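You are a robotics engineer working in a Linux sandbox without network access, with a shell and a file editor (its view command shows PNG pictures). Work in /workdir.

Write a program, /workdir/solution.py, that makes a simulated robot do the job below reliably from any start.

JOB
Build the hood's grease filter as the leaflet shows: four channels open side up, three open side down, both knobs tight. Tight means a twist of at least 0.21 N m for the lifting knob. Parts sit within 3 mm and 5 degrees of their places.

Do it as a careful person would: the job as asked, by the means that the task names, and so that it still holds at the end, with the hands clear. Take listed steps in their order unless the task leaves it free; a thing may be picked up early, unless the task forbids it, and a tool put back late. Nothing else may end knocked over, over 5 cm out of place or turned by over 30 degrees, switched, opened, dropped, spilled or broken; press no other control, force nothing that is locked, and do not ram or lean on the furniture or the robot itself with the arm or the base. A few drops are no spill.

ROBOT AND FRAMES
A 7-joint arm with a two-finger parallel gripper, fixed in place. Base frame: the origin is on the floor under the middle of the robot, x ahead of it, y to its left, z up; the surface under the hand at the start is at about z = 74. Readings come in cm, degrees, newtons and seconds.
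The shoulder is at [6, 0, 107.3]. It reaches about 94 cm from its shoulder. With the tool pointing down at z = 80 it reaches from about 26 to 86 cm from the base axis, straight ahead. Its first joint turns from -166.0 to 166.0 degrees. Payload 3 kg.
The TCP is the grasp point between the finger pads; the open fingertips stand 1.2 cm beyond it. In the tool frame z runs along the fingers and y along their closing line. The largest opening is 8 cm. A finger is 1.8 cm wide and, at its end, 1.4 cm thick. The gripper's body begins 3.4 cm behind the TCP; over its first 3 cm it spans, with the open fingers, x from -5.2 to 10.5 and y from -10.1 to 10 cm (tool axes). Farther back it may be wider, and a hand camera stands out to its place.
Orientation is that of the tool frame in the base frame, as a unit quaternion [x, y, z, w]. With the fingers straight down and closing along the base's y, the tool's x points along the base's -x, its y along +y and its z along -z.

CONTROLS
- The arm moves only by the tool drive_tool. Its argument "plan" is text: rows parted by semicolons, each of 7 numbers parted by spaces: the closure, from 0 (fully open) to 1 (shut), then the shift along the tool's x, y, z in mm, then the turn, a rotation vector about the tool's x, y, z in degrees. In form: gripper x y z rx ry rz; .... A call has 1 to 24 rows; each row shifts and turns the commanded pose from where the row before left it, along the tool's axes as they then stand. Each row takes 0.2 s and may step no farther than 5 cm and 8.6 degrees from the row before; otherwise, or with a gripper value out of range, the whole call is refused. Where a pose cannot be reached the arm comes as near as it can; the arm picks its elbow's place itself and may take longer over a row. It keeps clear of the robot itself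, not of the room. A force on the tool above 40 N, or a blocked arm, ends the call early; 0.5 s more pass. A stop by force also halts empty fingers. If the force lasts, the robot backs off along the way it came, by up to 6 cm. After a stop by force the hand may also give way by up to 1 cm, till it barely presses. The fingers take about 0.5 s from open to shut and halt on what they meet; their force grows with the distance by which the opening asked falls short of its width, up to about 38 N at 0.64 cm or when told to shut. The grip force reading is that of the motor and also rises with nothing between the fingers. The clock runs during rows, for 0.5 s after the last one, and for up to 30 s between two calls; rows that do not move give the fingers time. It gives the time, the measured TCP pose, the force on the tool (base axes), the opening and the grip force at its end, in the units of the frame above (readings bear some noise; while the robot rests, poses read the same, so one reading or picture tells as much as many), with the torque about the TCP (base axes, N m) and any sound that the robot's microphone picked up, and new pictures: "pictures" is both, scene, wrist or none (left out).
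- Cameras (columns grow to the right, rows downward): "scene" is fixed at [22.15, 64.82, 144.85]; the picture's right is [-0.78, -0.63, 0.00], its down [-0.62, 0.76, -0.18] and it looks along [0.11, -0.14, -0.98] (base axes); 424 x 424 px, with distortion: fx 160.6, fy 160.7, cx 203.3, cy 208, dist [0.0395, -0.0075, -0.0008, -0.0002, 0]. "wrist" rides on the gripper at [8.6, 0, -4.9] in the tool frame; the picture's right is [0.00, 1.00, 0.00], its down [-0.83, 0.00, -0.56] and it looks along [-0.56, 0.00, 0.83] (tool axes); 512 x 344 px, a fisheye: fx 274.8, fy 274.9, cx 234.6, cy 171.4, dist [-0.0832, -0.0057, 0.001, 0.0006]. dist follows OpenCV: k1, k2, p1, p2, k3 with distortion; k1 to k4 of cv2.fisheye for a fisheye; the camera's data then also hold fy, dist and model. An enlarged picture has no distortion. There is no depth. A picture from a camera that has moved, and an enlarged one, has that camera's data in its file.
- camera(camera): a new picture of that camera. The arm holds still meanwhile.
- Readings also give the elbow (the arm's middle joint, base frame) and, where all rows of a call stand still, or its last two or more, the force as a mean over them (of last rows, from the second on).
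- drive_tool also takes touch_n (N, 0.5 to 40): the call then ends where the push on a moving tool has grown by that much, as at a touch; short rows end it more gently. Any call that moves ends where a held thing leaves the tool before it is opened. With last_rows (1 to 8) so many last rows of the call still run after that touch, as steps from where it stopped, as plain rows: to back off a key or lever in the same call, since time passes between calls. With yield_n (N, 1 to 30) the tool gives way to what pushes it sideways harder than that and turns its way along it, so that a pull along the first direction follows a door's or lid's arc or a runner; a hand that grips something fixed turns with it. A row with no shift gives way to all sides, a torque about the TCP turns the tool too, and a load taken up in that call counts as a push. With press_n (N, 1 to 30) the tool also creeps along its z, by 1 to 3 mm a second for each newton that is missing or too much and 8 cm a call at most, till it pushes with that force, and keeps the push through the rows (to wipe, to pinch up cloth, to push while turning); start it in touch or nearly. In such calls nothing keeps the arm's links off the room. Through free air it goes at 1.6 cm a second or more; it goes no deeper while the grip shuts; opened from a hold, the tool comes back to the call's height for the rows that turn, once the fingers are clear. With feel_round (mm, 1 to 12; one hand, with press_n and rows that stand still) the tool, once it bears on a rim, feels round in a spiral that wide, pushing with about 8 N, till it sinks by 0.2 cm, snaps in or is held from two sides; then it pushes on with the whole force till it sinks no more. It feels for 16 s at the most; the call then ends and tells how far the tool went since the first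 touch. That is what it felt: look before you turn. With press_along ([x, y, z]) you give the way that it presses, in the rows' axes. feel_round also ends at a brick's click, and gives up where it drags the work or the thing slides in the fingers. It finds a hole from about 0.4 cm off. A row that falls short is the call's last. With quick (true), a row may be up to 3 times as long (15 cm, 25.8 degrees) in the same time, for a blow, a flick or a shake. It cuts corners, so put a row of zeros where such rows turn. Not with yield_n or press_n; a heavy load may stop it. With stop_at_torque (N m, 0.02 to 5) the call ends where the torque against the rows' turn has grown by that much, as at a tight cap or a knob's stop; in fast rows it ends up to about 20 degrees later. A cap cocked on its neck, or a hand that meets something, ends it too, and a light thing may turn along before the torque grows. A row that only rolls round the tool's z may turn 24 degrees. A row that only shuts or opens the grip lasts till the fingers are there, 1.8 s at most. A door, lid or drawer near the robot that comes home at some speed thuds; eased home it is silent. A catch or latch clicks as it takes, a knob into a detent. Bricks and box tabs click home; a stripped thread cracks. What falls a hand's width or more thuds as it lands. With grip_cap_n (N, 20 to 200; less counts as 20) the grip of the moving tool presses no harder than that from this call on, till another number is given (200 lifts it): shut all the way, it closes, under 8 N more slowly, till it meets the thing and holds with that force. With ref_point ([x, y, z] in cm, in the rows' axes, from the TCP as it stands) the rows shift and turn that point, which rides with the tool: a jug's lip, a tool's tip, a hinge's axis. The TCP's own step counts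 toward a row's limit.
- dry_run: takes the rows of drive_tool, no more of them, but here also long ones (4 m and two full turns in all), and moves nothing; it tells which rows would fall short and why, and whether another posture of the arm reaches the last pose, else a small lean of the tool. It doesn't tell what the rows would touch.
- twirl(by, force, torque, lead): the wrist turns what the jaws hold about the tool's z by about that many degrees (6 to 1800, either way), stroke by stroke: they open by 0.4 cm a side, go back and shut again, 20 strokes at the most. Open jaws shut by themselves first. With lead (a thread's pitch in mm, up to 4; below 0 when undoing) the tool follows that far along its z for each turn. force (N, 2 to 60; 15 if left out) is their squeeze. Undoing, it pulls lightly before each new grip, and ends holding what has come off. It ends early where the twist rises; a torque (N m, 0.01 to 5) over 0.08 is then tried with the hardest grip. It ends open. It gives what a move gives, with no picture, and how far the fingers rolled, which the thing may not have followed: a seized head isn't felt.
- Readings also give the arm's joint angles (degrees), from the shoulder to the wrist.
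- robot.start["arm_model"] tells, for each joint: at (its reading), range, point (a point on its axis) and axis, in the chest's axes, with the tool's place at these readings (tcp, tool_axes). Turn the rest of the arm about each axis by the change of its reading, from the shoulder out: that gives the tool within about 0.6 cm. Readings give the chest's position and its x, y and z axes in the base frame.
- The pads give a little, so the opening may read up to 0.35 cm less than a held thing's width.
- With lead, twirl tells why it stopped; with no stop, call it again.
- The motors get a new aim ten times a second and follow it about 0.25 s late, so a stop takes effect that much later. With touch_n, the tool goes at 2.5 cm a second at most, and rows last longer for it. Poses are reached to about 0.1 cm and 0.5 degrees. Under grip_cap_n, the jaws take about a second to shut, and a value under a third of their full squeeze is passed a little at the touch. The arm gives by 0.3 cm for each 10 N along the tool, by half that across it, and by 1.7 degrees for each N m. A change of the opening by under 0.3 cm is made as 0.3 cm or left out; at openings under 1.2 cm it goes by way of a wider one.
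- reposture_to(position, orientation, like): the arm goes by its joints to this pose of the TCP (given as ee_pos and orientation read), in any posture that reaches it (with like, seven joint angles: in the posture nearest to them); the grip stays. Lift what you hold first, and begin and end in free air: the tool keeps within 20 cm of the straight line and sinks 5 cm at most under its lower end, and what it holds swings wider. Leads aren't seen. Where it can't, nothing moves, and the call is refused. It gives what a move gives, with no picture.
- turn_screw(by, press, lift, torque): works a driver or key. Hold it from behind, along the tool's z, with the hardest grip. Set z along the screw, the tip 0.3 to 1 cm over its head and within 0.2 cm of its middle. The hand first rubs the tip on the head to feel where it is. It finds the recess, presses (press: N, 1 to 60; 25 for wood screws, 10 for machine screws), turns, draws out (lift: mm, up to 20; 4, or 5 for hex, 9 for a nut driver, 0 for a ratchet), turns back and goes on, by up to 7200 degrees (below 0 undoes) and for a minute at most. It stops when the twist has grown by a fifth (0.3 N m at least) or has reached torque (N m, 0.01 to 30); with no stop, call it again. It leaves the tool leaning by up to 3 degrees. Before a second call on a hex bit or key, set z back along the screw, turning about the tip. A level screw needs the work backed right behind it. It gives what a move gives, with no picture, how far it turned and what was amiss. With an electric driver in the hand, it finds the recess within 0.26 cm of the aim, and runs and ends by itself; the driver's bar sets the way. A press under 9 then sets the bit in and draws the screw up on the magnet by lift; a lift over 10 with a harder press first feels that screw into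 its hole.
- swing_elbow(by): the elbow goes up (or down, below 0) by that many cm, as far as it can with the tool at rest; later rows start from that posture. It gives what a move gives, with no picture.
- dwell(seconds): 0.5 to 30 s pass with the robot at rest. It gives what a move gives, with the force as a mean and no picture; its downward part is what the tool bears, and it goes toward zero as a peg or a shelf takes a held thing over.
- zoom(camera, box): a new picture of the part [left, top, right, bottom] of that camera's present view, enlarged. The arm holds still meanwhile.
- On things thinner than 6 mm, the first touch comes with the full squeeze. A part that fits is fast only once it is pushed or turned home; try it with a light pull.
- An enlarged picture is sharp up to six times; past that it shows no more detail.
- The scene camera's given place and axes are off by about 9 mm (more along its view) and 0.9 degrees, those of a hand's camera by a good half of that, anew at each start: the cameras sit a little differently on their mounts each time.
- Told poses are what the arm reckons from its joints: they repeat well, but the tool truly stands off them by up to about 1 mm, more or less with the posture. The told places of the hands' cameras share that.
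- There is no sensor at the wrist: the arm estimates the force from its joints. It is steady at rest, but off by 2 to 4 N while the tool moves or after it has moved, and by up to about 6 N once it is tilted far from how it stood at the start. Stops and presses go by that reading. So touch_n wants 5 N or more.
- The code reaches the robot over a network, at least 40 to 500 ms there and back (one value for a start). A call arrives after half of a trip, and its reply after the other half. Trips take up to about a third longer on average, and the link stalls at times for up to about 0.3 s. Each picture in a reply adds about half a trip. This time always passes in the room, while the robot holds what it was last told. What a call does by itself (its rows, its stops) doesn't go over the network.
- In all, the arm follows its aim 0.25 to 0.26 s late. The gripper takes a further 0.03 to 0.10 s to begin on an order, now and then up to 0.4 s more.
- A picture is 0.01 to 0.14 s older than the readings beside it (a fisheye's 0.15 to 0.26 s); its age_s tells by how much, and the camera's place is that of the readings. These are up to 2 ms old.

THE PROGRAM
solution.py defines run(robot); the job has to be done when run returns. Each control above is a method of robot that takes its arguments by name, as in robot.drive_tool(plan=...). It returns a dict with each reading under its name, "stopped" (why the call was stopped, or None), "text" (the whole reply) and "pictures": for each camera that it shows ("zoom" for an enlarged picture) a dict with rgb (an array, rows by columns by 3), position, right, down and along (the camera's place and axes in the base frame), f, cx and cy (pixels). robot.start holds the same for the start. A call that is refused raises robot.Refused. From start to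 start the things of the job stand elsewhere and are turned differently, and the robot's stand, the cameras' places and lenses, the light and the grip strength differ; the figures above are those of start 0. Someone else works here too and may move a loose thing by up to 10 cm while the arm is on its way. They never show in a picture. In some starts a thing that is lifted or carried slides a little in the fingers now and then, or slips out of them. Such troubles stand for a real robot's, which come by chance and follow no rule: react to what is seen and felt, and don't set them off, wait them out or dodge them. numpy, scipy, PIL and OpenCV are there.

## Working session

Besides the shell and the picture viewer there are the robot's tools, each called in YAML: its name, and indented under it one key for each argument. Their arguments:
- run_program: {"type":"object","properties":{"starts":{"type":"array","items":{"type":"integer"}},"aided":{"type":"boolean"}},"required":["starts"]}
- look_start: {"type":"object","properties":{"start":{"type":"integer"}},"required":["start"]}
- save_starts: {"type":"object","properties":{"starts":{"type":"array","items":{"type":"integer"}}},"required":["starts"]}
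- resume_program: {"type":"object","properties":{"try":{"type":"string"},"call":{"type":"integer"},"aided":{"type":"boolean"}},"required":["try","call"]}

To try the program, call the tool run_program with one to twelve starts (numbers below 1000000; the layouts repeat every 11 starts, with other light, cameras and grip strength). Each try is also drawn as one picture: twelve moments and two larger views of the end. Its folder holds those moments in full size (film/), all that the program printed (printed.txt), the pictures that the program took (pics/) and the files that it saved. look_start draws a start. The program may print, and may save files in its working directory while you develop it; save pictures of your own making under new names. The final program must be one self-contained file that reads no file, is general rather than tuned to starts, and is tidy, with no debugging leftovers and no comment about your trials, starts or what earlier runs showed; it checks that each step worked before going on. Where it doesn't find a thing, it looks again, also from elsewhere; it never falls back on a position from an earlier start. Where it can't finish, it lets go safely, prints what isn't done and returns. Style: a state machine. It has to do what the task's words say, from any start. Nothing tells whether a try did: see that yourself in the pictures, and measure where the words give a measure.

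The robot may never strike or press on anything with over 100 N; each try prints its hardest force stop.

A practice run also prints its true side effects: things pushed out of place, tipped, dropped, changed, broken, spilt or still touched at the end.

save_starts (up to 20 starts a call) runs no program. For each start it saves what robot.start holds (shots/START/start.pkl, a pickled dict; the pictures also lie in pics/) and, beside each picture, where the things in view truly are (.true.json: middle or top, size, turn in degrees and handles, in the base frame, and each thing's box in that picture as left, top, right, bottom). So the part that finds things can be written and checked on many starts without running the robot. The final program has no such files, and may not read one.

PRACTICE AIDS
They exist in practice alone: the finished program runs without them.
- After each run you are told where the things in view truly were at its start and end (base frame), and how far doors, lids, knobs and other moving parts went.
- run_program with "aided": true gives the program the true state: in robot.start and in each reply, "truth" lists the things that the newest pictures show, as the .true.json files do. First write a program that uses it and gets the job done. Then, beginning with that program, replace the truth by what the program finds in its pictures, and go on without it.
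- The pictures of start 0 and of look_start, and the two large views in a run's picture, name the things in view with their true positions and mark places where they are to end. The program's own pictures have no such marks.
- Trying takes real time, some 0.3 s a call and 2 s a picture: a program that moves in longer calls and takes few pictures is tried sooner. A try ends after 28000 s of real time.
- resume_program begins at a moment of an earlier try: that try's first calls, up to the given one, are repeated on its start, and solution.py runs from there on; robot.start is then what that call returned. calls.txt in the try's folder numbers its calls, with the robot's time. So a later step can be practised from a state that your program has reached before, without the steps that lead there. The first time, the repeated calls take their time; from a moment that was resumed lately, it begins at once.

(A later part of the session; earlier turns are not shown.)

run_program:
  starts: [99,100,101,102,103,104,105,106,107,108,109]

```text
start 99: the program ran to its end; ended at 1525 s after 514 calls; force stops 0; side effects: none; picture: runs/056_start99/film.png
truly, at the start (base frame, cm): filter frame middle [34.3, 46.3, 77.2], turned -140.0 degrees; baffle channel middle [14.5, 54.8, 74.8], turned -26.0 degrees; baffle channel middle [46.3, 21.9, 74.8], turned -44.0 degrees; baffle channel middle [2.5, 65.2, 74.8], turned -42.0 degrees; baffle channel middle [-2.7, 79.5, 74.8], turned 24.0 degrees; baffle channel middle [41.6, 26.0, 74.8], turned 138.0 degrees; baffle channel middle [8.8, 61.2, 74.8], turned 135.0 degrees; baffle channel middle [52.3, 14.7, 74.8], turned 141.0 degrees; spacer comb middle [18.3, 76.2, 74.8], turned -49.0 degrees; end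 rail middle [60.3, 30.4, 74.4], turned -46.0 degrees; spacer comb middle [30.3, 82.6, 74.8], turned 148.0 degrees; end rail middle [65.9, 35.5, 74.4], turned -47.0 degrees; lifting knob middle [71.3, 10.6, 74.9], turned 57.0 degrees; lifting knob middle [64.6, 15.7, 74.9], turned -148.0 degrees; leaflet middle [63.6, 62.0, 87.3], turned -41.0 degrees
truly, at the end (base frame, cm): filter frame middle [34.2, 46.2, 77.2], turned -140.0 degrees; baffle channel middle [36.6, 48.2, 75.1], turned -139.0 degrees; baffle channel middle [41.1, 52.1, 75.1], turned 41.0 degrees; baffle channel middle [31.9, 44.3, 75.1], turned 41.0 degrees; baffle channel middle [27.3, 40.4, 75.1], turned 40.0 degrees; baffle channel middle [38.7, 50.2, 77.2], turned -139.0 degrees; baffle channel middle [29.6, 42.4, 77.2], turned -139.0 degrees; baffle channel middle [34.2, 46.3, 77.2], turned -139.0 degrees; spacer comb middle [38.1, 41.8, 76.7], turned -140.0 degrees; end rail middle [40.8, 38.6, 78.5], turned -139.0 degrees; spacer comb middle [30.4, 50.8, 76.7], turned 40.0 degrees; end rail middle [27.7, 53.9, 78.5], turned 40.0 degrees; lifting knob middle [27.2, 54.5, 79.9], turned 78.0 degrees; lifting knob middle [41.2, 38.0, 79.9], turned -120.0 degrees; leaflet middle [63.6, 62.0, 87.3], turned -41.0 degrees
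The channel (open side up) is not where it was.
The channel (open side up) slipped out of the fingers.
The channel (open side up) did not go in.
The spacer comb slipped out of the fingers.
The filter is built and both knobs are tight.

start 100: the program ran to its end; ended at 1248 s after 471 calls; force stops 0; side effects: none; picture: runs/056_start100/film.png
truly, at the start (base frame, cm): filter frame middle [40.3, 46.5, 77.2], turned -46.0 degrees; baffle channel middle [20.6, 54.5, 74.8], turned -51.0 degrees; baffle channel middle [52.4, 22.3, 74.8], turned -46.0 degrees; baffle channel middle [11.3, 65.0, 74.8], turned -47.0 degrees; baffle channel middle [1.3, 76.8, 74.8], turned -135.0 degrees; baffle channel middle [48.8, 28.3, 74.8], turned 135.0 degrees; baffle channel middle [15.9, 61.2, 74.8], turned 135.0 degrees; baffle channel middle [58.7, 15.7, 74.8], turned 130.0 degrees; spacer comb middle [22.7, 72.4, 74.8], turned -47.0 degrees; end rail middle [66.7, 31.9, 74.4], turned -54.0 degrees; spacer comb middle [36.0, 74.2, 74.8], turned -55.0 degrees; end rail middle [75.2, 33.5, 74.4], turned 135.0 degrees; lifting knob middle [59.2, 6.6, 74.9], turned 150.0 degrees; lifting knob middle [81.9, 41.2, 74.9], turned 76.0 degrees
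truly, at the end (base frame, cm): filter frame middle [40.1, 46.7, 77.2], turned -46.0 degrees; baffle channel middle [42.3, 44.5, 75.1], turned 134.0 degrees; baffle channel middle [37.9, 48.9, 75.1], turned -46.0 degrees; baffle channel middle [46.4, 40.3, 75.1], turned -46.0 degrees; baffle channel middle [33.8, 53.3, 75.1], turned 134.0 degrees; baffle channel middle [44.4, 42.4, 77.2], turned 134.0 degrees; baffle channel middle [35.9, 51.1, 77.2], turned 134.0 degrees; baffle channel middle [40.2, 46.7, 77.2], turned 134.0 degrees; spacer comb middle [35.8, 42.6, 76.7], turned -46.0 degrees; end rail middle [47.3, 53.7, 78.5], turned -46.0 degrees; spacer comb middle [44.4, 50.9, 76.7], turned -46.0 degrees; end rail middle [32.8, 39.7, 78.5], turned 134.0 degrees; lifting knob middle [32.3, 39.2, 79.9], turned 179.0 degrees; lifting knob middle [47.8, 54.2, 79.9], turned 110.0 degrees; leaflet middle [65.1, 69.9, 87.3], turned -51.0 degrees
The channel (open side up) lies otherwise than it seemed.
The filter is built and both knobs are tight.

start 101: the program ran to its end; ended at 1264 s after 446 calls; force stops 0; side effects: none; picture: runs/056_start101/film.png
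truly, at the start (base frame, cm): filter frame middle [46.7, 19.4, 77.2], turned 7.0 degrees; baffle channel middle [45.9, 37.7, 74.8], turned -83.0 degrees; baffle channel middle [45.5, -5.5, 74.8], turned 93.0 degrees; baffle channel middle [41.4, 55.3, 74.8], turned -84.0 degrees; baffle channel middle [52.3, 71.3, 74.8], turned 0.0 degrees; baffle channel middle [44.4, 1.5, 74.8], turned 87.0 degrees; baffle channel middle [44.2, 46.6, 74.8], turned 97.0 degrees; baffle channel middle [43.8, -16.6, 74.8], turned 92.0 degrees; spacer comb middle [60.4, 51.7, 74.8], turned -95.0 degrees; end rail middle [60.1, -9.2, 74.4], turned -92.0 degrees; spacer comb middle [67.8, 55.2, 74.8], turned 87.0 degrees; end rail middle [72.4, -6.8, 74.4], turned -70.0 degrees; lifting knob middle [42.0, -27.7, 74.9], turned -63.0 degrees; lifting knob middle [52.0, -24.0, 74.9], turned 121.0 degrees
truly, at the end (base frame, cm): filter frame middle [46.6, 19.3, 77.2], turned 7.0 degrees; baffle channel middle [43.6, 19.0, 75.1], turned -173.0 degrees; baffle channel middle [37.7, 18.3, 75.1], turned -173.0 degrees; baffle channel middle [55.7, 20.3, 75.1], turned -173.0 degrees; baffle channel middle [49.7, 19.6, 75.1], turned 7.0 degrees; baffle channel middle [52.6, 20.1, 77.2], turned -173.0 degrees; baffle channel middle [40.7, 18.7, 77.2], turned -173.0 degrees; baffle channel middle [46.7, 19.3, 77.2], turned -173.0 degrees; spacer comb middle [47.4, 13.4, 76.7], turned -173.0 degrees; end rail middle [47.9, 9.3, 78.5], turned -174.0 degrees; spacer comb middle [45.9, 25.4, 76.7], turned 7.0 degrees; end rail middle [45.5, 29.3, 78.5], turned 7.0 degrees; lifting knob middle [47.9, 8.6, 79.9], turned -45.0 degrees; lifting knob middle [45.4, 30.0, 79.9], turned 67.0 degrees
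The channel (open side down) slipped out of the fingers.
The filter is built and both knobs are tight.

start 102: the program ran to its end; ended at 1357 s after 459 calls; force stops 1, the hardest at 40 N; side effects: none; picture: runs/056_start102/film.png
truly, at the start (base frame, cm): 
truly, at the end (base frame, cm): filter frame middle [33.8, 38.3, 77.2], turned 136.0 degrees; baffle channel middle [36.1, 36.3, 75.1], turned -44.0 degrees; baffle channel middle [40.4, 32.2, 75.1], turned -44.0 degrees; baffle channel middle [27.3, 44.6, 75.1], turned -44.0 degrees; baffle channel middle [31.6, 40.5, 75.1], turned -43.0 degrees; baffle channel middle [38.2, 34.3, 77.2], turned 137.0 degrees; baffle channel middle [29.5, 42.5, 77.2], turned 137.0 degrees; baffle channel middle [33.8, 38.4, 77.2], turned 137.0 degrees; spacer comb middle [29.6, 34.0, 76.7], turned -43.0 degrees; end rail middle [26.8, 31.1, 78.5], turned 136.0 degrees; spacer comb middle [37.9, 42.7, 76.7], turned -44.0 degrees; end rail middle [40.8, 45.6, 78.5], turned -44.0 degrees; lifting knob middle [41.2, 46.1, 79.9], turned -166.0 degrees; lifting knob middle [26.3, 30.5, 79.9], turned -92.0 degrees
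The filter is built and both knobs are tight.

start 103: the program ran to its end; ended at 1353 s after 431 calls; force stops 0; side effects: none; picture: runs/056_start103/film.png
truly, at the start (base frame, cm): 
truly, at the end (base frame, cm): filter frame middle [32.0, 37.8, 77.2], turned -136.0 degrees; baffle channel middle [29.7, 35.7, 75.1], turned 44.0 degrees; baffle channel middle [38.4, 44.1, 75.1], turned 44.0 degrees; baffle channel middle [34.1, 39.9, 75.1], turned -136.0 degrees; baffle channel middle [25.5, 31.4, 75.1], turned 44.0 degrees; baffle channel middle [27.7, 33.6, 77.2], turned -136.0 degrees; baffle channel middle [36.3, 41.9, 77.2], turned -135.0 degrees; baffle channel middle [32.0, 37.7, 77.2], turned -136.0 degrees; spacer comb middle [36.1, 33.5, 76.7], turned -136.0 degrees; end rail middle [39.0, 30.5, 78.5], turned -136.0 degrees; spacer comb middle [27.8, 42.0, 76.7], turned 44.0 degrees; end rail middle [25.0, 44.9, 78.5], turned 44.0 degrees; lifting knob middle [39.5, 30.0, 79.9], turned 106.0 degrees; lifting knob middle [24.5, 45.5, 79.9], turned 133.0 degrees
The channel (open side up) lies otherwise than it seemed.
The channel (open side up) slipped out of the fingers.
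The filter is built and both knobs are tight.

start 104: the program ran to its end; ended at 1382 s after 461 calls; force stops 0; side effects: none; picture: runs/056_start104/film.png
truly, at the start (base frame, cm): 
truly, at the end (base frame, cm): filter frame middle [28.6, 39.4, 77.2], turned -46.0 degrees; baffle channel middle [30.7, 37.3, 75.1], turned 134.0 degrees; baffle channel middle [22.4, 46.0, 75.1], turned 134.0 degrees; baffle channel middle [26.6, 41.7, 75.1], turned -46.0 degrees; baffle channel middle [34.8, 33.0, 75.1], turned 134.0 degrees; baffle channel middle [32.8, 35.2, 77.2], turned 134.0 degrees; baffle channel middle [24.5, 43.8, 77.2], turned 134.0 degrees; baffle channel middle [28.6, 39.5, 77.2], turned 134.0 degrees; spacer comb middle [24.3, 35.3, 76.7], turned -46.0 degrees; end rail middle [35.8, 46.4, 78.5], turned -46.0 degrees; spacer comb middle [32.9, 43.7, 76.7], turned 134.0 degrees; end rail middle [21.3, 32.5, 78.5], turned 134.0 degrees; lifting knob middle [36.3, 46.9, 79.9], turned 90.0 degrees; lifting knob middle [20.8, 31.9, 79.9], turned 143.0 degrees; leaflet middle [47.3, 61.6, 87.3], turned -42.0 degrees
The channel (open side down) slipped out of the fingers.
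The filter is built and both knobs are tight.

start 105: the program ran to its end; ended at 1163 s after 423 calls; force stops 0; side effects: none; picture: runs/056_start105/film.png
truly, at the start (base frame, cm): filter frame middle [48.3, 9.0, 77.2], turned 175.0 degrees; baffle channel middle [44.9, 27.5, 74.8], turned -80.0 degrees; baffle channel middle [43.1, -17.4, 74.8], turned -84.0 degrees; baffle channel middle [51.6, 63.1, 74.8], turned -86.0 degrees; baffle channel middle [42.6, 49.8, 74.8], turned 71.0 degrees; baffle channel middle [41.2, -9.2, 74.8], turned 90.0 degrees; baffle channel middle [45.7, 36.4, 74.8], turned 87.0 degrees; baffle channel middle [42.2, -24.9, 74.8], turned 89.0 degrees; spacer comb middle [58.5, 42.5, 74.8], turned -90.0 degrees; end rail middle [60.2, -19.0, 74.4], turned -83.0 degrees; spacer comb middle [64.7, 38.6, 74.8], turned -87.0 degrees; end rail middle [79.2, -23.7, 74.4], turned -128.0 degrees; lifting knob middle [36.1, -38.2, 74.9], turned 129.0 degrees; lifting knob middle [42.6, -31.7, 74.9], turned -57.0 degrees; leaflet middle [78.0, 14.5, 87.3], turned -88.0 degrees
truly, at the end (base frame, cm): filter frame middle [48.2, 8.9, 77.2], turned 175.0 degrees; baffle channel middle [45.2, 9.2, 75.1], turned -5.0 degrees; baffle channel middle [39.3, 9.7, 75.1], turned -5.0 degrees; baffle channel middle [51.3, 8.7, 75.1], turned -5.0 degrees; baffle channel middle [57.3, 8.2, 75.1], turned -5.0 degrees; baffle channel middle [54.3, 8.5, 77.2], turned 175.0 degrees; baffle channel middle [42.4, 9.6, 77.2], turned 175.0 degrees; baffle channel middle [48.2, 8.9, 77.2], turned 175.0 degrees; spacer comb middle [47.8, 3.0, 76.7], turned 175.0 degrees; end rail middle [49.2, 18.9, 78.5], turned -5.0 degrees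; spacer comb middle [48.8, 15.0, 76.7], turned 175.0 degrees; end rail middle [47.4, -1.2, 78.5], turned 175.0 degrees; lifting knob middle [49.2, 19.7, 79.9], turned 170.0 degrees; lifting knob middle [47.3, -1.8, 79.9], turned -39.0 degrees; leaflet middle [78.0, 14.5, 87.3], turned -88.0 degrees
The filter is built and both knobs are tight.

start 106: the program ran to its end; ended at 1215 s after 440 calls; force stops 2, the hardest at 40 N; side effects: none; picture: runs/056_start106/film.png
truly, at the start (base frame, cm): 
truly, at the end (base frame, cm): filter frame middle [29.8, 43.7, 77.2], turned -152.0 degrees; baffle channel middle [32.5, 45.0, 75.1], turned 29.0 degrees; baffle channel middle [21.8, 39.4, 75.1], turned 28.0 degrees; baffle channel middle [27.1, 42.3, 75.1], turned -151.0 degrees; baffle channel middle [37.8, 48.0, 75.1], turned 28.0 degrees; baffle channel middle [24.5, 40.9, 77.2], turned -151.0 degrees; baffle channel middle [35.1, 46.6, 77.2], turned 28.0 degrees; baffle channel middle [29.8, 43.8, 77.2], turned -151.0 degrees; spacer comb middle [32.6, 38.4, 76.7], turned -152.0 degrees; end rail middle [34.6, 34.8, 78.5], turned -152.0 degrees; spacer comb middle [27.0, 49.0, 76.7], turned -152.0 degrees; end rail middle [25.1, 52.6, 78.5], turned 28.0 degrees; lifting knob middle [24.7, 53.2, 79.9], turned -58.0 degrees; lifting knob middle [34.9, 34.2, 79.9], turned 129.0 degrees; leaflet middle [53.4, 69.7, 87.3], turned -55.0 degrees
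The channel (open side up) lies otherwise than it seemed.
The filter is built and both knobs are tight.

start 107: the program ran to its end; ended at 1382 s after 495 calls; force stops 0; side effects: none; picture: runs/056_start107/film.png
truly, at the start (base frame, cm): 
truly, at the end (base frame, cm): filter frame middle [47.4, 8.9, 77.2], turned 5.0 degrees; baffle channel middle [50.5, 9.1, 75.1], turned -175.0 degrees; baffle channel middle [38.5, 8.3, 75.1], turned 5.0 degrees; baffle channel middle [44.4, 8.7, 75.1], turned -175.0 degrees; baffle channel middle [56.4, 9.7, 75.1], turned -175.0 degrees; baffle channel middle [41.5, 8.5, 77.2], turned -175.0 degrees; baffle channel middle [53.4, 9.4, 77.2], turned -175.0 degrees; baffle channel middle [47.4, 9.0, 77.2], turned -175.0 degrees; spacer comb middle [47.0, 14.9, 76.7], turned -175.0 degrees; end rail middle [48.3, -1.2, 78.5], turned -175.0 degrees; spacer comb middle [48.0, 2.9, 76.7], turned 5.0 degrees; end rail middle [46.7, 18.9, 78.5], turned 4.0 degrees; lifting knob middle [46.5, 19.6, 79.9], turned -150.0 degrees; lifting knob middle [48.3, -1.9, 79.9], turned 90.0 degrees
The channel (open side up) did not go in.
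The spacer comb slipped out of the fingers.
The end rail does not seem to sit in its seat.
The filter is built and both knobs are tight.

start 108: the program ran to its end; ended at 1219 s after 446 calls; force stops 0; side effects: none; picture: runs/056_start108/film.png
truly, at the start (base frame, cm): filter frame middle [49.5, 20.8, 77.2], turned 176.0 degrees; baffle channel middle [45.0, 37.7, 74.8], turned -92.0 degrees; baffle channel middle [44.2, -7.5, 74.8], turned -88.0 degrees; baffle channel middle [42.4, 55.2, 74.8], turned -100.0 degrees; baffle channel middle [37.4, 73.1, 74.8], turned 166.0 degrees; baffle channel middle [45.0, -0.2, 74.8], turned 91.0 degrees; baffle channel middle [45.2, 46.3, 74.8], turned 98.0 degrees; baffle channel middle [45.1, -15.3, 74.8], turned 82.0 degrees; spacer comb middle [59.0, 50.5, 74.8], turned -90.0 degrees; end rail middle [58.9, -12.7, 74.4], turned -90.0 degrees; spacer comb middle [73.9, 52.0, 74.8], turned 163.0 degrees; end rail middle [73.2, -16.3, 74.4], turned -105.0 degrees; lifting knob middle [44.1, -28.4, 74.9], turned 179.0 degrees; lifting knob middle [37.2, -27.5, 74.9], turned 101.0 degrees
truly, at the end (base frame, cm): filter frame middle [49.3, 20.7, 77.2], turned 176.0 degrees; baffle channel middle [52.4, 20.5, 75.1], turned 176.0 degrees; baffle channel middle [58.3, 20.1, 75.1], turned -4.0 degrees; baffle channel middle [46.3, 20.9, 75.1], turned 176.0 degrees; baffle channel middle [40.4, 21.3, 75.1], turned 176.0 degrees; baffle channel middle [43.3, 21.1, 77.2], turned 177.0 degrees; baffle channel middle [55.3, 20.4, 77.2], turned 176.0 degrees; baffle channel middle [49.3, 20.7, 77.2], turned 176.0 degrees; spacer comb middle [49.0, 14.7, 76.7], turned 176.0 degrees; end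 rail middle [50.0, 30.7, 78.5], turned -4.0 degrees; spacer comb middle [49.7, 26.7, 76.7], turned -4.0 degrees; end rail middle [48.6, 10.6, 78.5], turned 176.0 degrees; lifting knob middle [50.1, 31.4, 79.9], turned -112.0 degrees; lifting knob middle [48.5, 9.9, 79.9], turned 140.0 degrees; leaflet middle [79.3, 20.6, 87.3], turned -98.0 degrees
The spacer comb lies otherwise than it seemed.
The filter is built and both knobs are tight.

start 109: the program ran to its end; ended at 1426 s after 500 calls; force stops 2, the hardest at 42 N; side effects: none; picture: runs/056_start109/film.png
truly, at the start (base frame, cm): 
truly, at the end (base frame, cm): filter frame middle [29.5, 36.7, 77.2], turned 134.0 degrees; baffle channel middle [31.5, 34.4, 75.1], turned 134.0 degrees; baffle channel middle [27.4, 38.9, 75.1], turned 133.0 degrees; baffle channel middle [35.8, 30.2, 75.1], turned 134.0 degrees; baffle channel middle [23.3, 43.3, 75.1], turned -46.0 degrees; baffle channel middle [33.7, 32.4, 77.2], turned 133.0 degrees; baffle channel middle [25.4, 41.1, 77.2], turned -46.0 degrees; baffle channel middle [29.6, 36.8, 77.2], turned 133.0 degrees; spacer comb middle [25.1, 32.7, 76.7], turned -46.0 degrees; end rail middle [36.8, 43.7, 78.5], turned -46.0 degrees; spacer comb middle [33.8, 40.9, 76.7], turned -46.0 degrees; end rail middle [22.2, 29.8, 78.5], turned 134.0 degrees; lifting knob middle [21.7, 29.3, 79.9], turned -171.0 degrees; lifting knob middle [37.3, 44.2, 79.9], turned -101.0 degrees
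The channel (open side up) slipped out of the fingers.
The channel (open side up) is not where it was.
The channel (open side up) did not follow the finger.
The channel (open side up) did not go in.
The channel (open side down) slipped out of the fingers.
The channel (open side down) did not follow the finger.
The filter is built and both knobs are tight.
```

```bash
cd /workdir; cmp solution.py tmp/solution_cand2.py && cmp solution.py runs/056_start109/solution.py && echo "solution.py is the tested file"; python3 -m pyflakes solution.py; cat > tmp/meas2.py <<'E'
import numpy as np, cv2, glob
R={
99:([34.2,46.2,-140],"36.6 48.2 41.1 52.1 31.9 44.3 27.3 40.4","38.7 50.2 29.6 42.4 34.2 46.3","38.1 41.8 30.4 50.8","40.8 38.6 27.7 53.9","27.2 54.5 41.2 38.0"),
100:([40.1,46.7,-46],"42.3 44.5 37.9 48.9 46.4 40.3 33.8 53.3","44.4 42.4 35.9 51.1 40.2 46.7","35.8 42.6 44.4 50.9","47.3 53.7 32.8 39.7","32.3 39.2 47.8 54.2"),
101:([46.6,19.3,7],"43.6 19.0 37.7 18.3 55.7 20.3 49.7 19.6","52.6 20.1 40.7 18.7 46.7 19.3","47.4 13.4 45.9 25.4","47.9 9.3 45.5 29.3","47.9 8.6 45.4 30.0"),
102:([33.8,38.3,136],"36.1 36.3 40.4 32.2 27.3 44.6 31.6 40.5","38.2 34.3 29.5 42.5 33.8 38.4","29.6 34.0 37.9 42.7","26.8 31.1 40.8 45.6","41.2 46.1 26.3 30.5"),
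103:([32.0,37.8,-136],"29.7 35.7 38.4 44.1 34.1 39.9 25.5 31.4","27.7 33.6 36.3 41.9 32.0 37.7","36.1 33.5 27.8 42.0","39.0 30.5 25.0 44.9","39.5 30.0 24.5 45.5"),
104:([28.6,39.4,-46],"30.7 37.3 22.4 46.0 26.6 41.7 34.8 33.0","32.8 35.2 24.5 43.8 28.6 39.5","24.3 35.3 32.9 43.7","35.8 46.4 21.3 32.5","36.3 46.9 20.8 31.9"),
105:([48.2,8.9,175],"45.2 9.2 39.3 9.7 51.3 8.7 57.3 8.2","54.3 8.5 42.4 9.6 48.2 8.9","47.8 3.0 48.8 15.0","49.2 18.9 47.4 -1.2","49.2 19.7 47.3 -1.8"),
106:([29.8,43.7,-152],"32.5 45.0 21.8 39.4 27.1 42.3 37.8 48.0","24.5 40.9 35.1 46.6 29.8 43.8","32.6 38.4 27.0 49.0","34.6 34.8 25.1 52.6","24.7 53.2 34.9 34.2"),
107:([47.4,8.9,5],"50.5 9.1 38.5 8.3 44.4 8.7 56.4 9.7","41.5 8.5 53.4 9.4 47.4 9.0","47.0 14.9 48.0 2.9","48.3 -1.2 46.7 18.9","46.5 19.6 48.3 -1.9"),
108:([49.3,20.7,176],"52.4 20.5 58.3 20.1 46.3 20.9 40.4 21.3","43.3 21.1 55.3 20.4 49.3 20.7","49.0 14.7 49.7 26.7","50.0 30.7 48.6 10.6","50.1 31.4 48.5 9.9"),
109:([29.5,36.7,134],"31.5 34.4 27.4 38.9 35.8 30.2 23.3 43.3","33.7 32.4 25.4 41.1 29.6 36.8","25.1 32.7 33.8 40.9","36.8 43.7 22.2 29.8","21.7 29.3 37.3 44.2")}
S=[[(x,0) for x in(-9,-3,3,9)],[(x,0) for x in(-6,0,6)],[(0,6),(0,-6)],[(0,10.1),(0,-10.1)],[(0,10.8),(0,-10.8)]]
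for k,(f,*g) in R.items():
    a=np.radians(f[2]);M=np.array([[np.cos(a),-np.sin(a)],[np.sin(a),np.cos(a)]])
    print(k,[np.round(max(np.linalg.norm(np.array(s)-p,axis=1).min() for p in (np.array(t.split(),float).reshape(-1,2)-f[:2])@M),2).item() for t,s in zip(g,S)])
L=[]
for k in R:
    im=cv2.imread(sorted(glob.glob(f'runs/056_start{k}/pics/*_wrist.png'))[-1]); cv2.putText(im,str(k),(6,24),0,.8,(0,255,255),2); L.append(im)
L.append(0*L[0]); cv2.imwrite('tmp/ends056.png',np.vstack([np.hstack(L[i:i+3]) for i in range(0,12,3)]))
E
python3 tmp/meas2.py; grep -c "slipped out" runs/056_*/printed.txt; grep -h "did not go in" runs/056_*/printed.txt | wc -l
```

```text
solution.py is the tested file
99 [0.12, 0.17, 0.2, 0.17, 0.09]
100 [0.13, 0.13, 0.07, 0.07, 0.07]
101 [0.19, 0.14, 0.15, 0.13, 0.12]
102 [0.2, 0.19, 0.11, 0.07, 0.11]
103 [0.15, 0.1, 0.12, 0.17, 0.07]
104 [0.16, 0.12, 0.13, 0.12, 0.07]
105 [0.16, 0.25, 0.15, 0.13, 0.07]
106 [0.12, 0.1, 0.02, 0.06, 0.05]
107 [0.2, 0.15, 0.13, 0.19, 0.07]
108 [0.11, 0.12, 0.12, 0.08, 0.09]
109 [0.16, 0.14, 0.19, 0.12, 0.11]
runs/056_start100/printed.txt:0
runs/056_start101/printed.txt:1
runs/056_start102/printed.txt:0
runs/056_start103/printed.txt:1
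runs/056_start104/printed.txt:1
runs/056_start105/printed.txt:0
runs/056_start106/printed.txt:0
runs/056_start107/printed.txt:1
runs/056_start108/printed.txt:0
runs/056_start109/printed.txt:2
runs/056_start99/printed.txt:2
3
python3.13: No module named pyflakes
```

View /workdir/tmp/ends056.png

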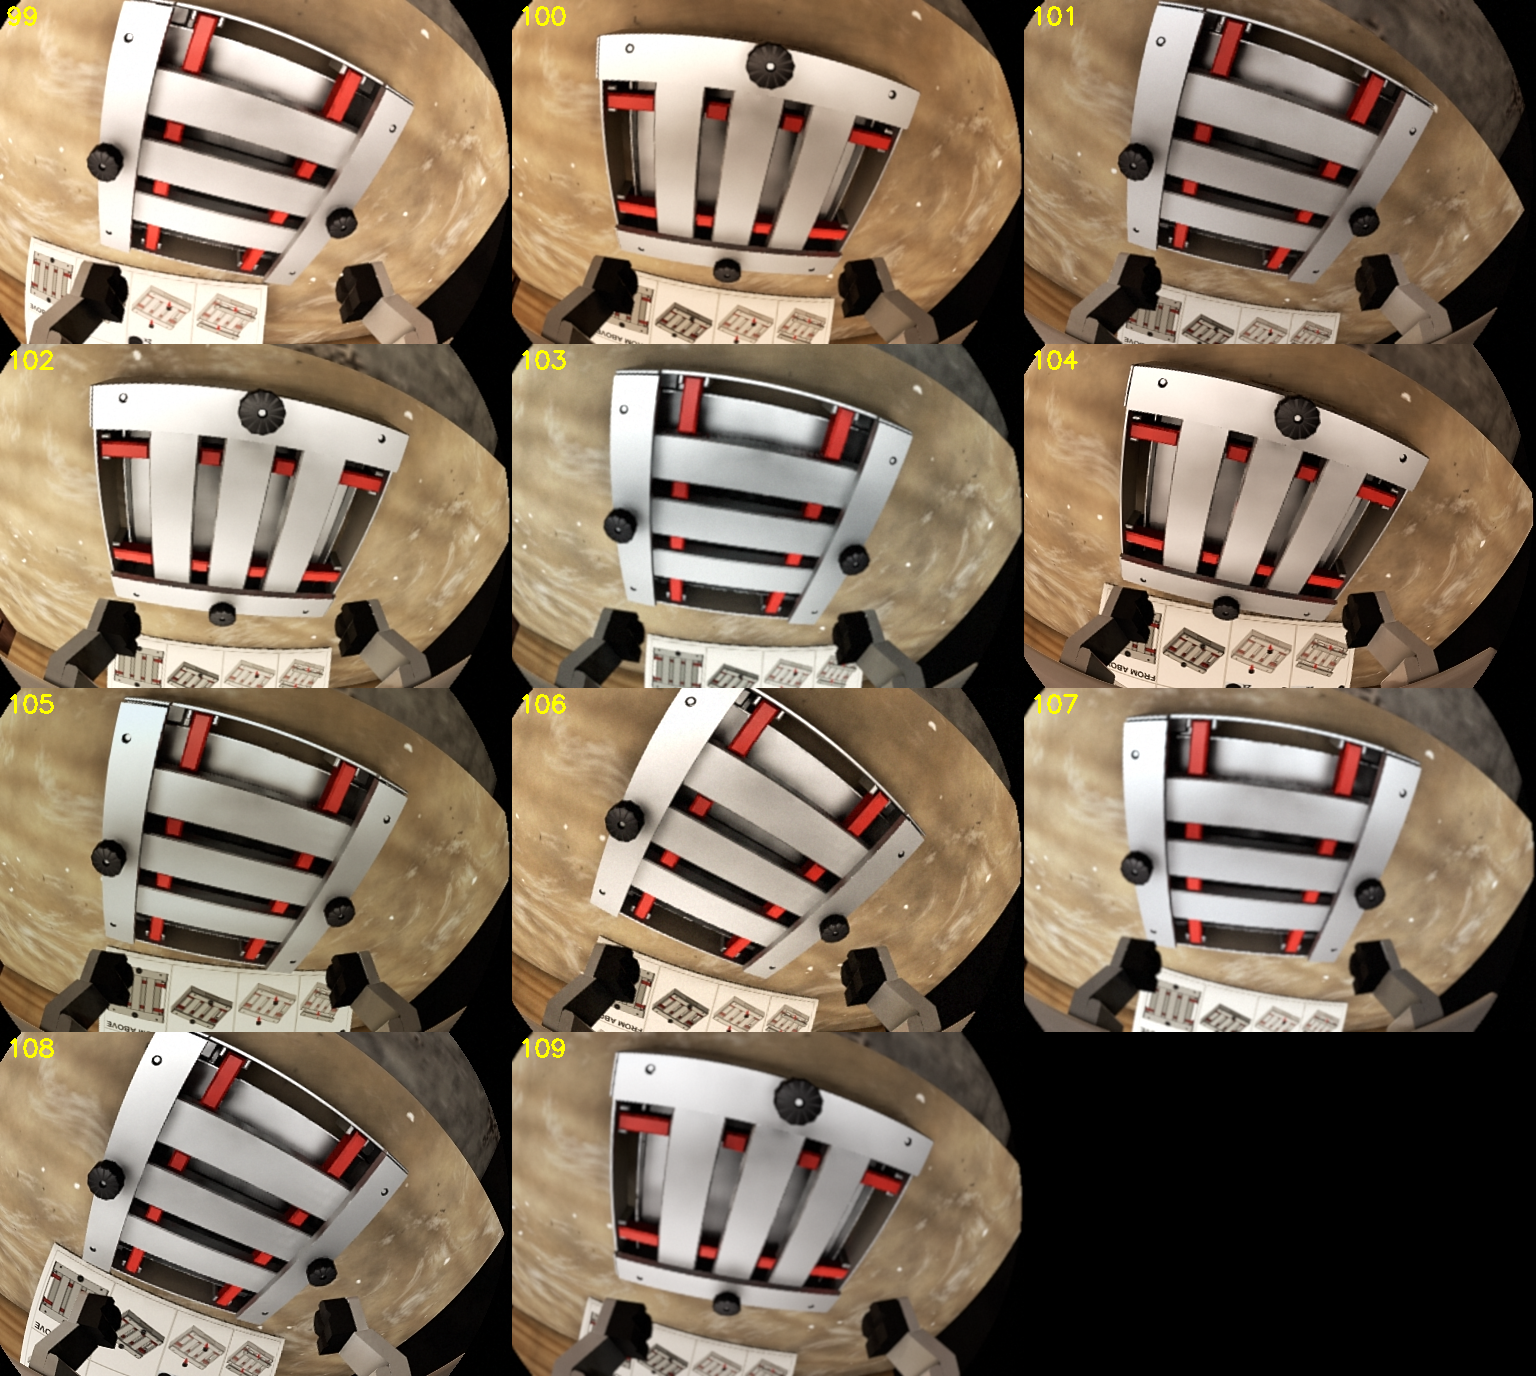

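```bash
cd /workdir; python3 - <<'E'
import ast,builtins,collections,symtable
s=open('solution.py').read(); t=ast.parse(s)
top=symtable.symtable(s,'solution.py','exec'); defined={x.get_name() for x in top.get_symbols() if x.is_assigned() or x.is_imported() or x.is_namespace()}
def walk(tb):
    yield tb
    for c in tb.get_children(): yield from walk(c)
print('undefined:',{x.get_name() for tb in walk(top) for x in tb.get_symbols() if x.is_global() and x.is_referenced() and x.get_name() not in defined and not hasattr(builtins,x.get_name())})
used=collections.Counter([n.id for n in ast.walk(t) if isinstance(n,ast.Name) and isinstance(n.ctx,ast.Load)]+[n.attr for n in ast.walk(t) if isinstance(n,ast.Attribute)])
names=defined|{n.name for n in ast.walk(t) if isinstance(n,ast.FunctionDef)}
print('never referenced:',sorted(n for n in names if not used[n] and not used[n.upper()] and not n.startswith('__')))
E
grep -n "#" solution.py | grep -v -- "------" | cut -c1-150
```

```text
undefined: set()
never referenced: []
156:        self.lines = places[counts > 40]  # y and z of the long edges
444:# shape, pattern, number of candidates, and how far along itself a candidate may be off
447:SURE = 0.1  # the margin from which a fit is not easily made up of other things' edges
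543:    if unmoved.margin > max(0, seen.margin) + SURE:  # with both ends out of sight, a fit can wander along the part
551:    if part.shape is COMB:  # its teeth show in its long edges
878:    width: float  # what the opening reads while they hold it
879:    gap: float  # the opening with which they come and go
880:    height: float  # of the TCP over the part's underside
881:    across: tuple  # places of the TCP across the part
882:    mark: float  # the feature along the part that the camera has to see; 0 for none
883:    entry: float  # height over the table from which it is let into its seat
884:    sights: tuple  # shifts of the tool (x, y) from over the seat, where the camera sees the frame beside the part
885:    spots: tuple  # places (along, height) on which a fingertip can press to draw it over the table
1010:    tight: bool = False  # whether a knob has reached its twist
1022:        self.outline = np.empty((0, 2))  # of the part of the table that is known to be there
1023:        self.loose = []  # parts on the table
1024:        self.filled = []  # seats
1025:        self.blanks = []  # places at which a close look found nothing
1026:        self.tried = []  # places at which the fingers have gone for a part in vain, since one was last seated
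1138:        handiest = 290 if radius(place) > 36 else 220  # close in, the elbow has to stay in the arm's plane
1160:                tool = raised(tool, max(0.3, TABLE + 1.5 - tool[2, 3]))  # the fingertips may reach the table first
1249:        step = max(step, by / 20)  # a single call, so that the touch can't fall between two
1300:SWEEPS = ((36, 0, 50), (46, 8, 60), (34, -8, 75), (56, 0, 60))  # distance from the shoulder, middle and half width
1313:        self.views = []  # of the last sweep
1315:        self.held = None  # the part in the fingers, posed in the tool's frame
1316:        self.stray = None  # a part that fell or sits askew, where it was last known to be
1317:        self.setbacks = 0  # since a part was last seated
1318:        self.attempts = 0  # to seat the part since it was picked up
1319:        self.searches = 0  # in vain, for the part that is due
1595:        if shape is KNOB:  # it only has to be well onto its stud
1602:        rim = 0.55 if self.attempts == 1 else 0.3  # a part that is nearly in is first lifted and set in anew
1627:            if np.linalg.norm(drift := (arm.tool - start)[:2, 3]) > 0.35:  # the stroke has pulled the frame along
1738:        if self.held:  # back to where it came from
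```

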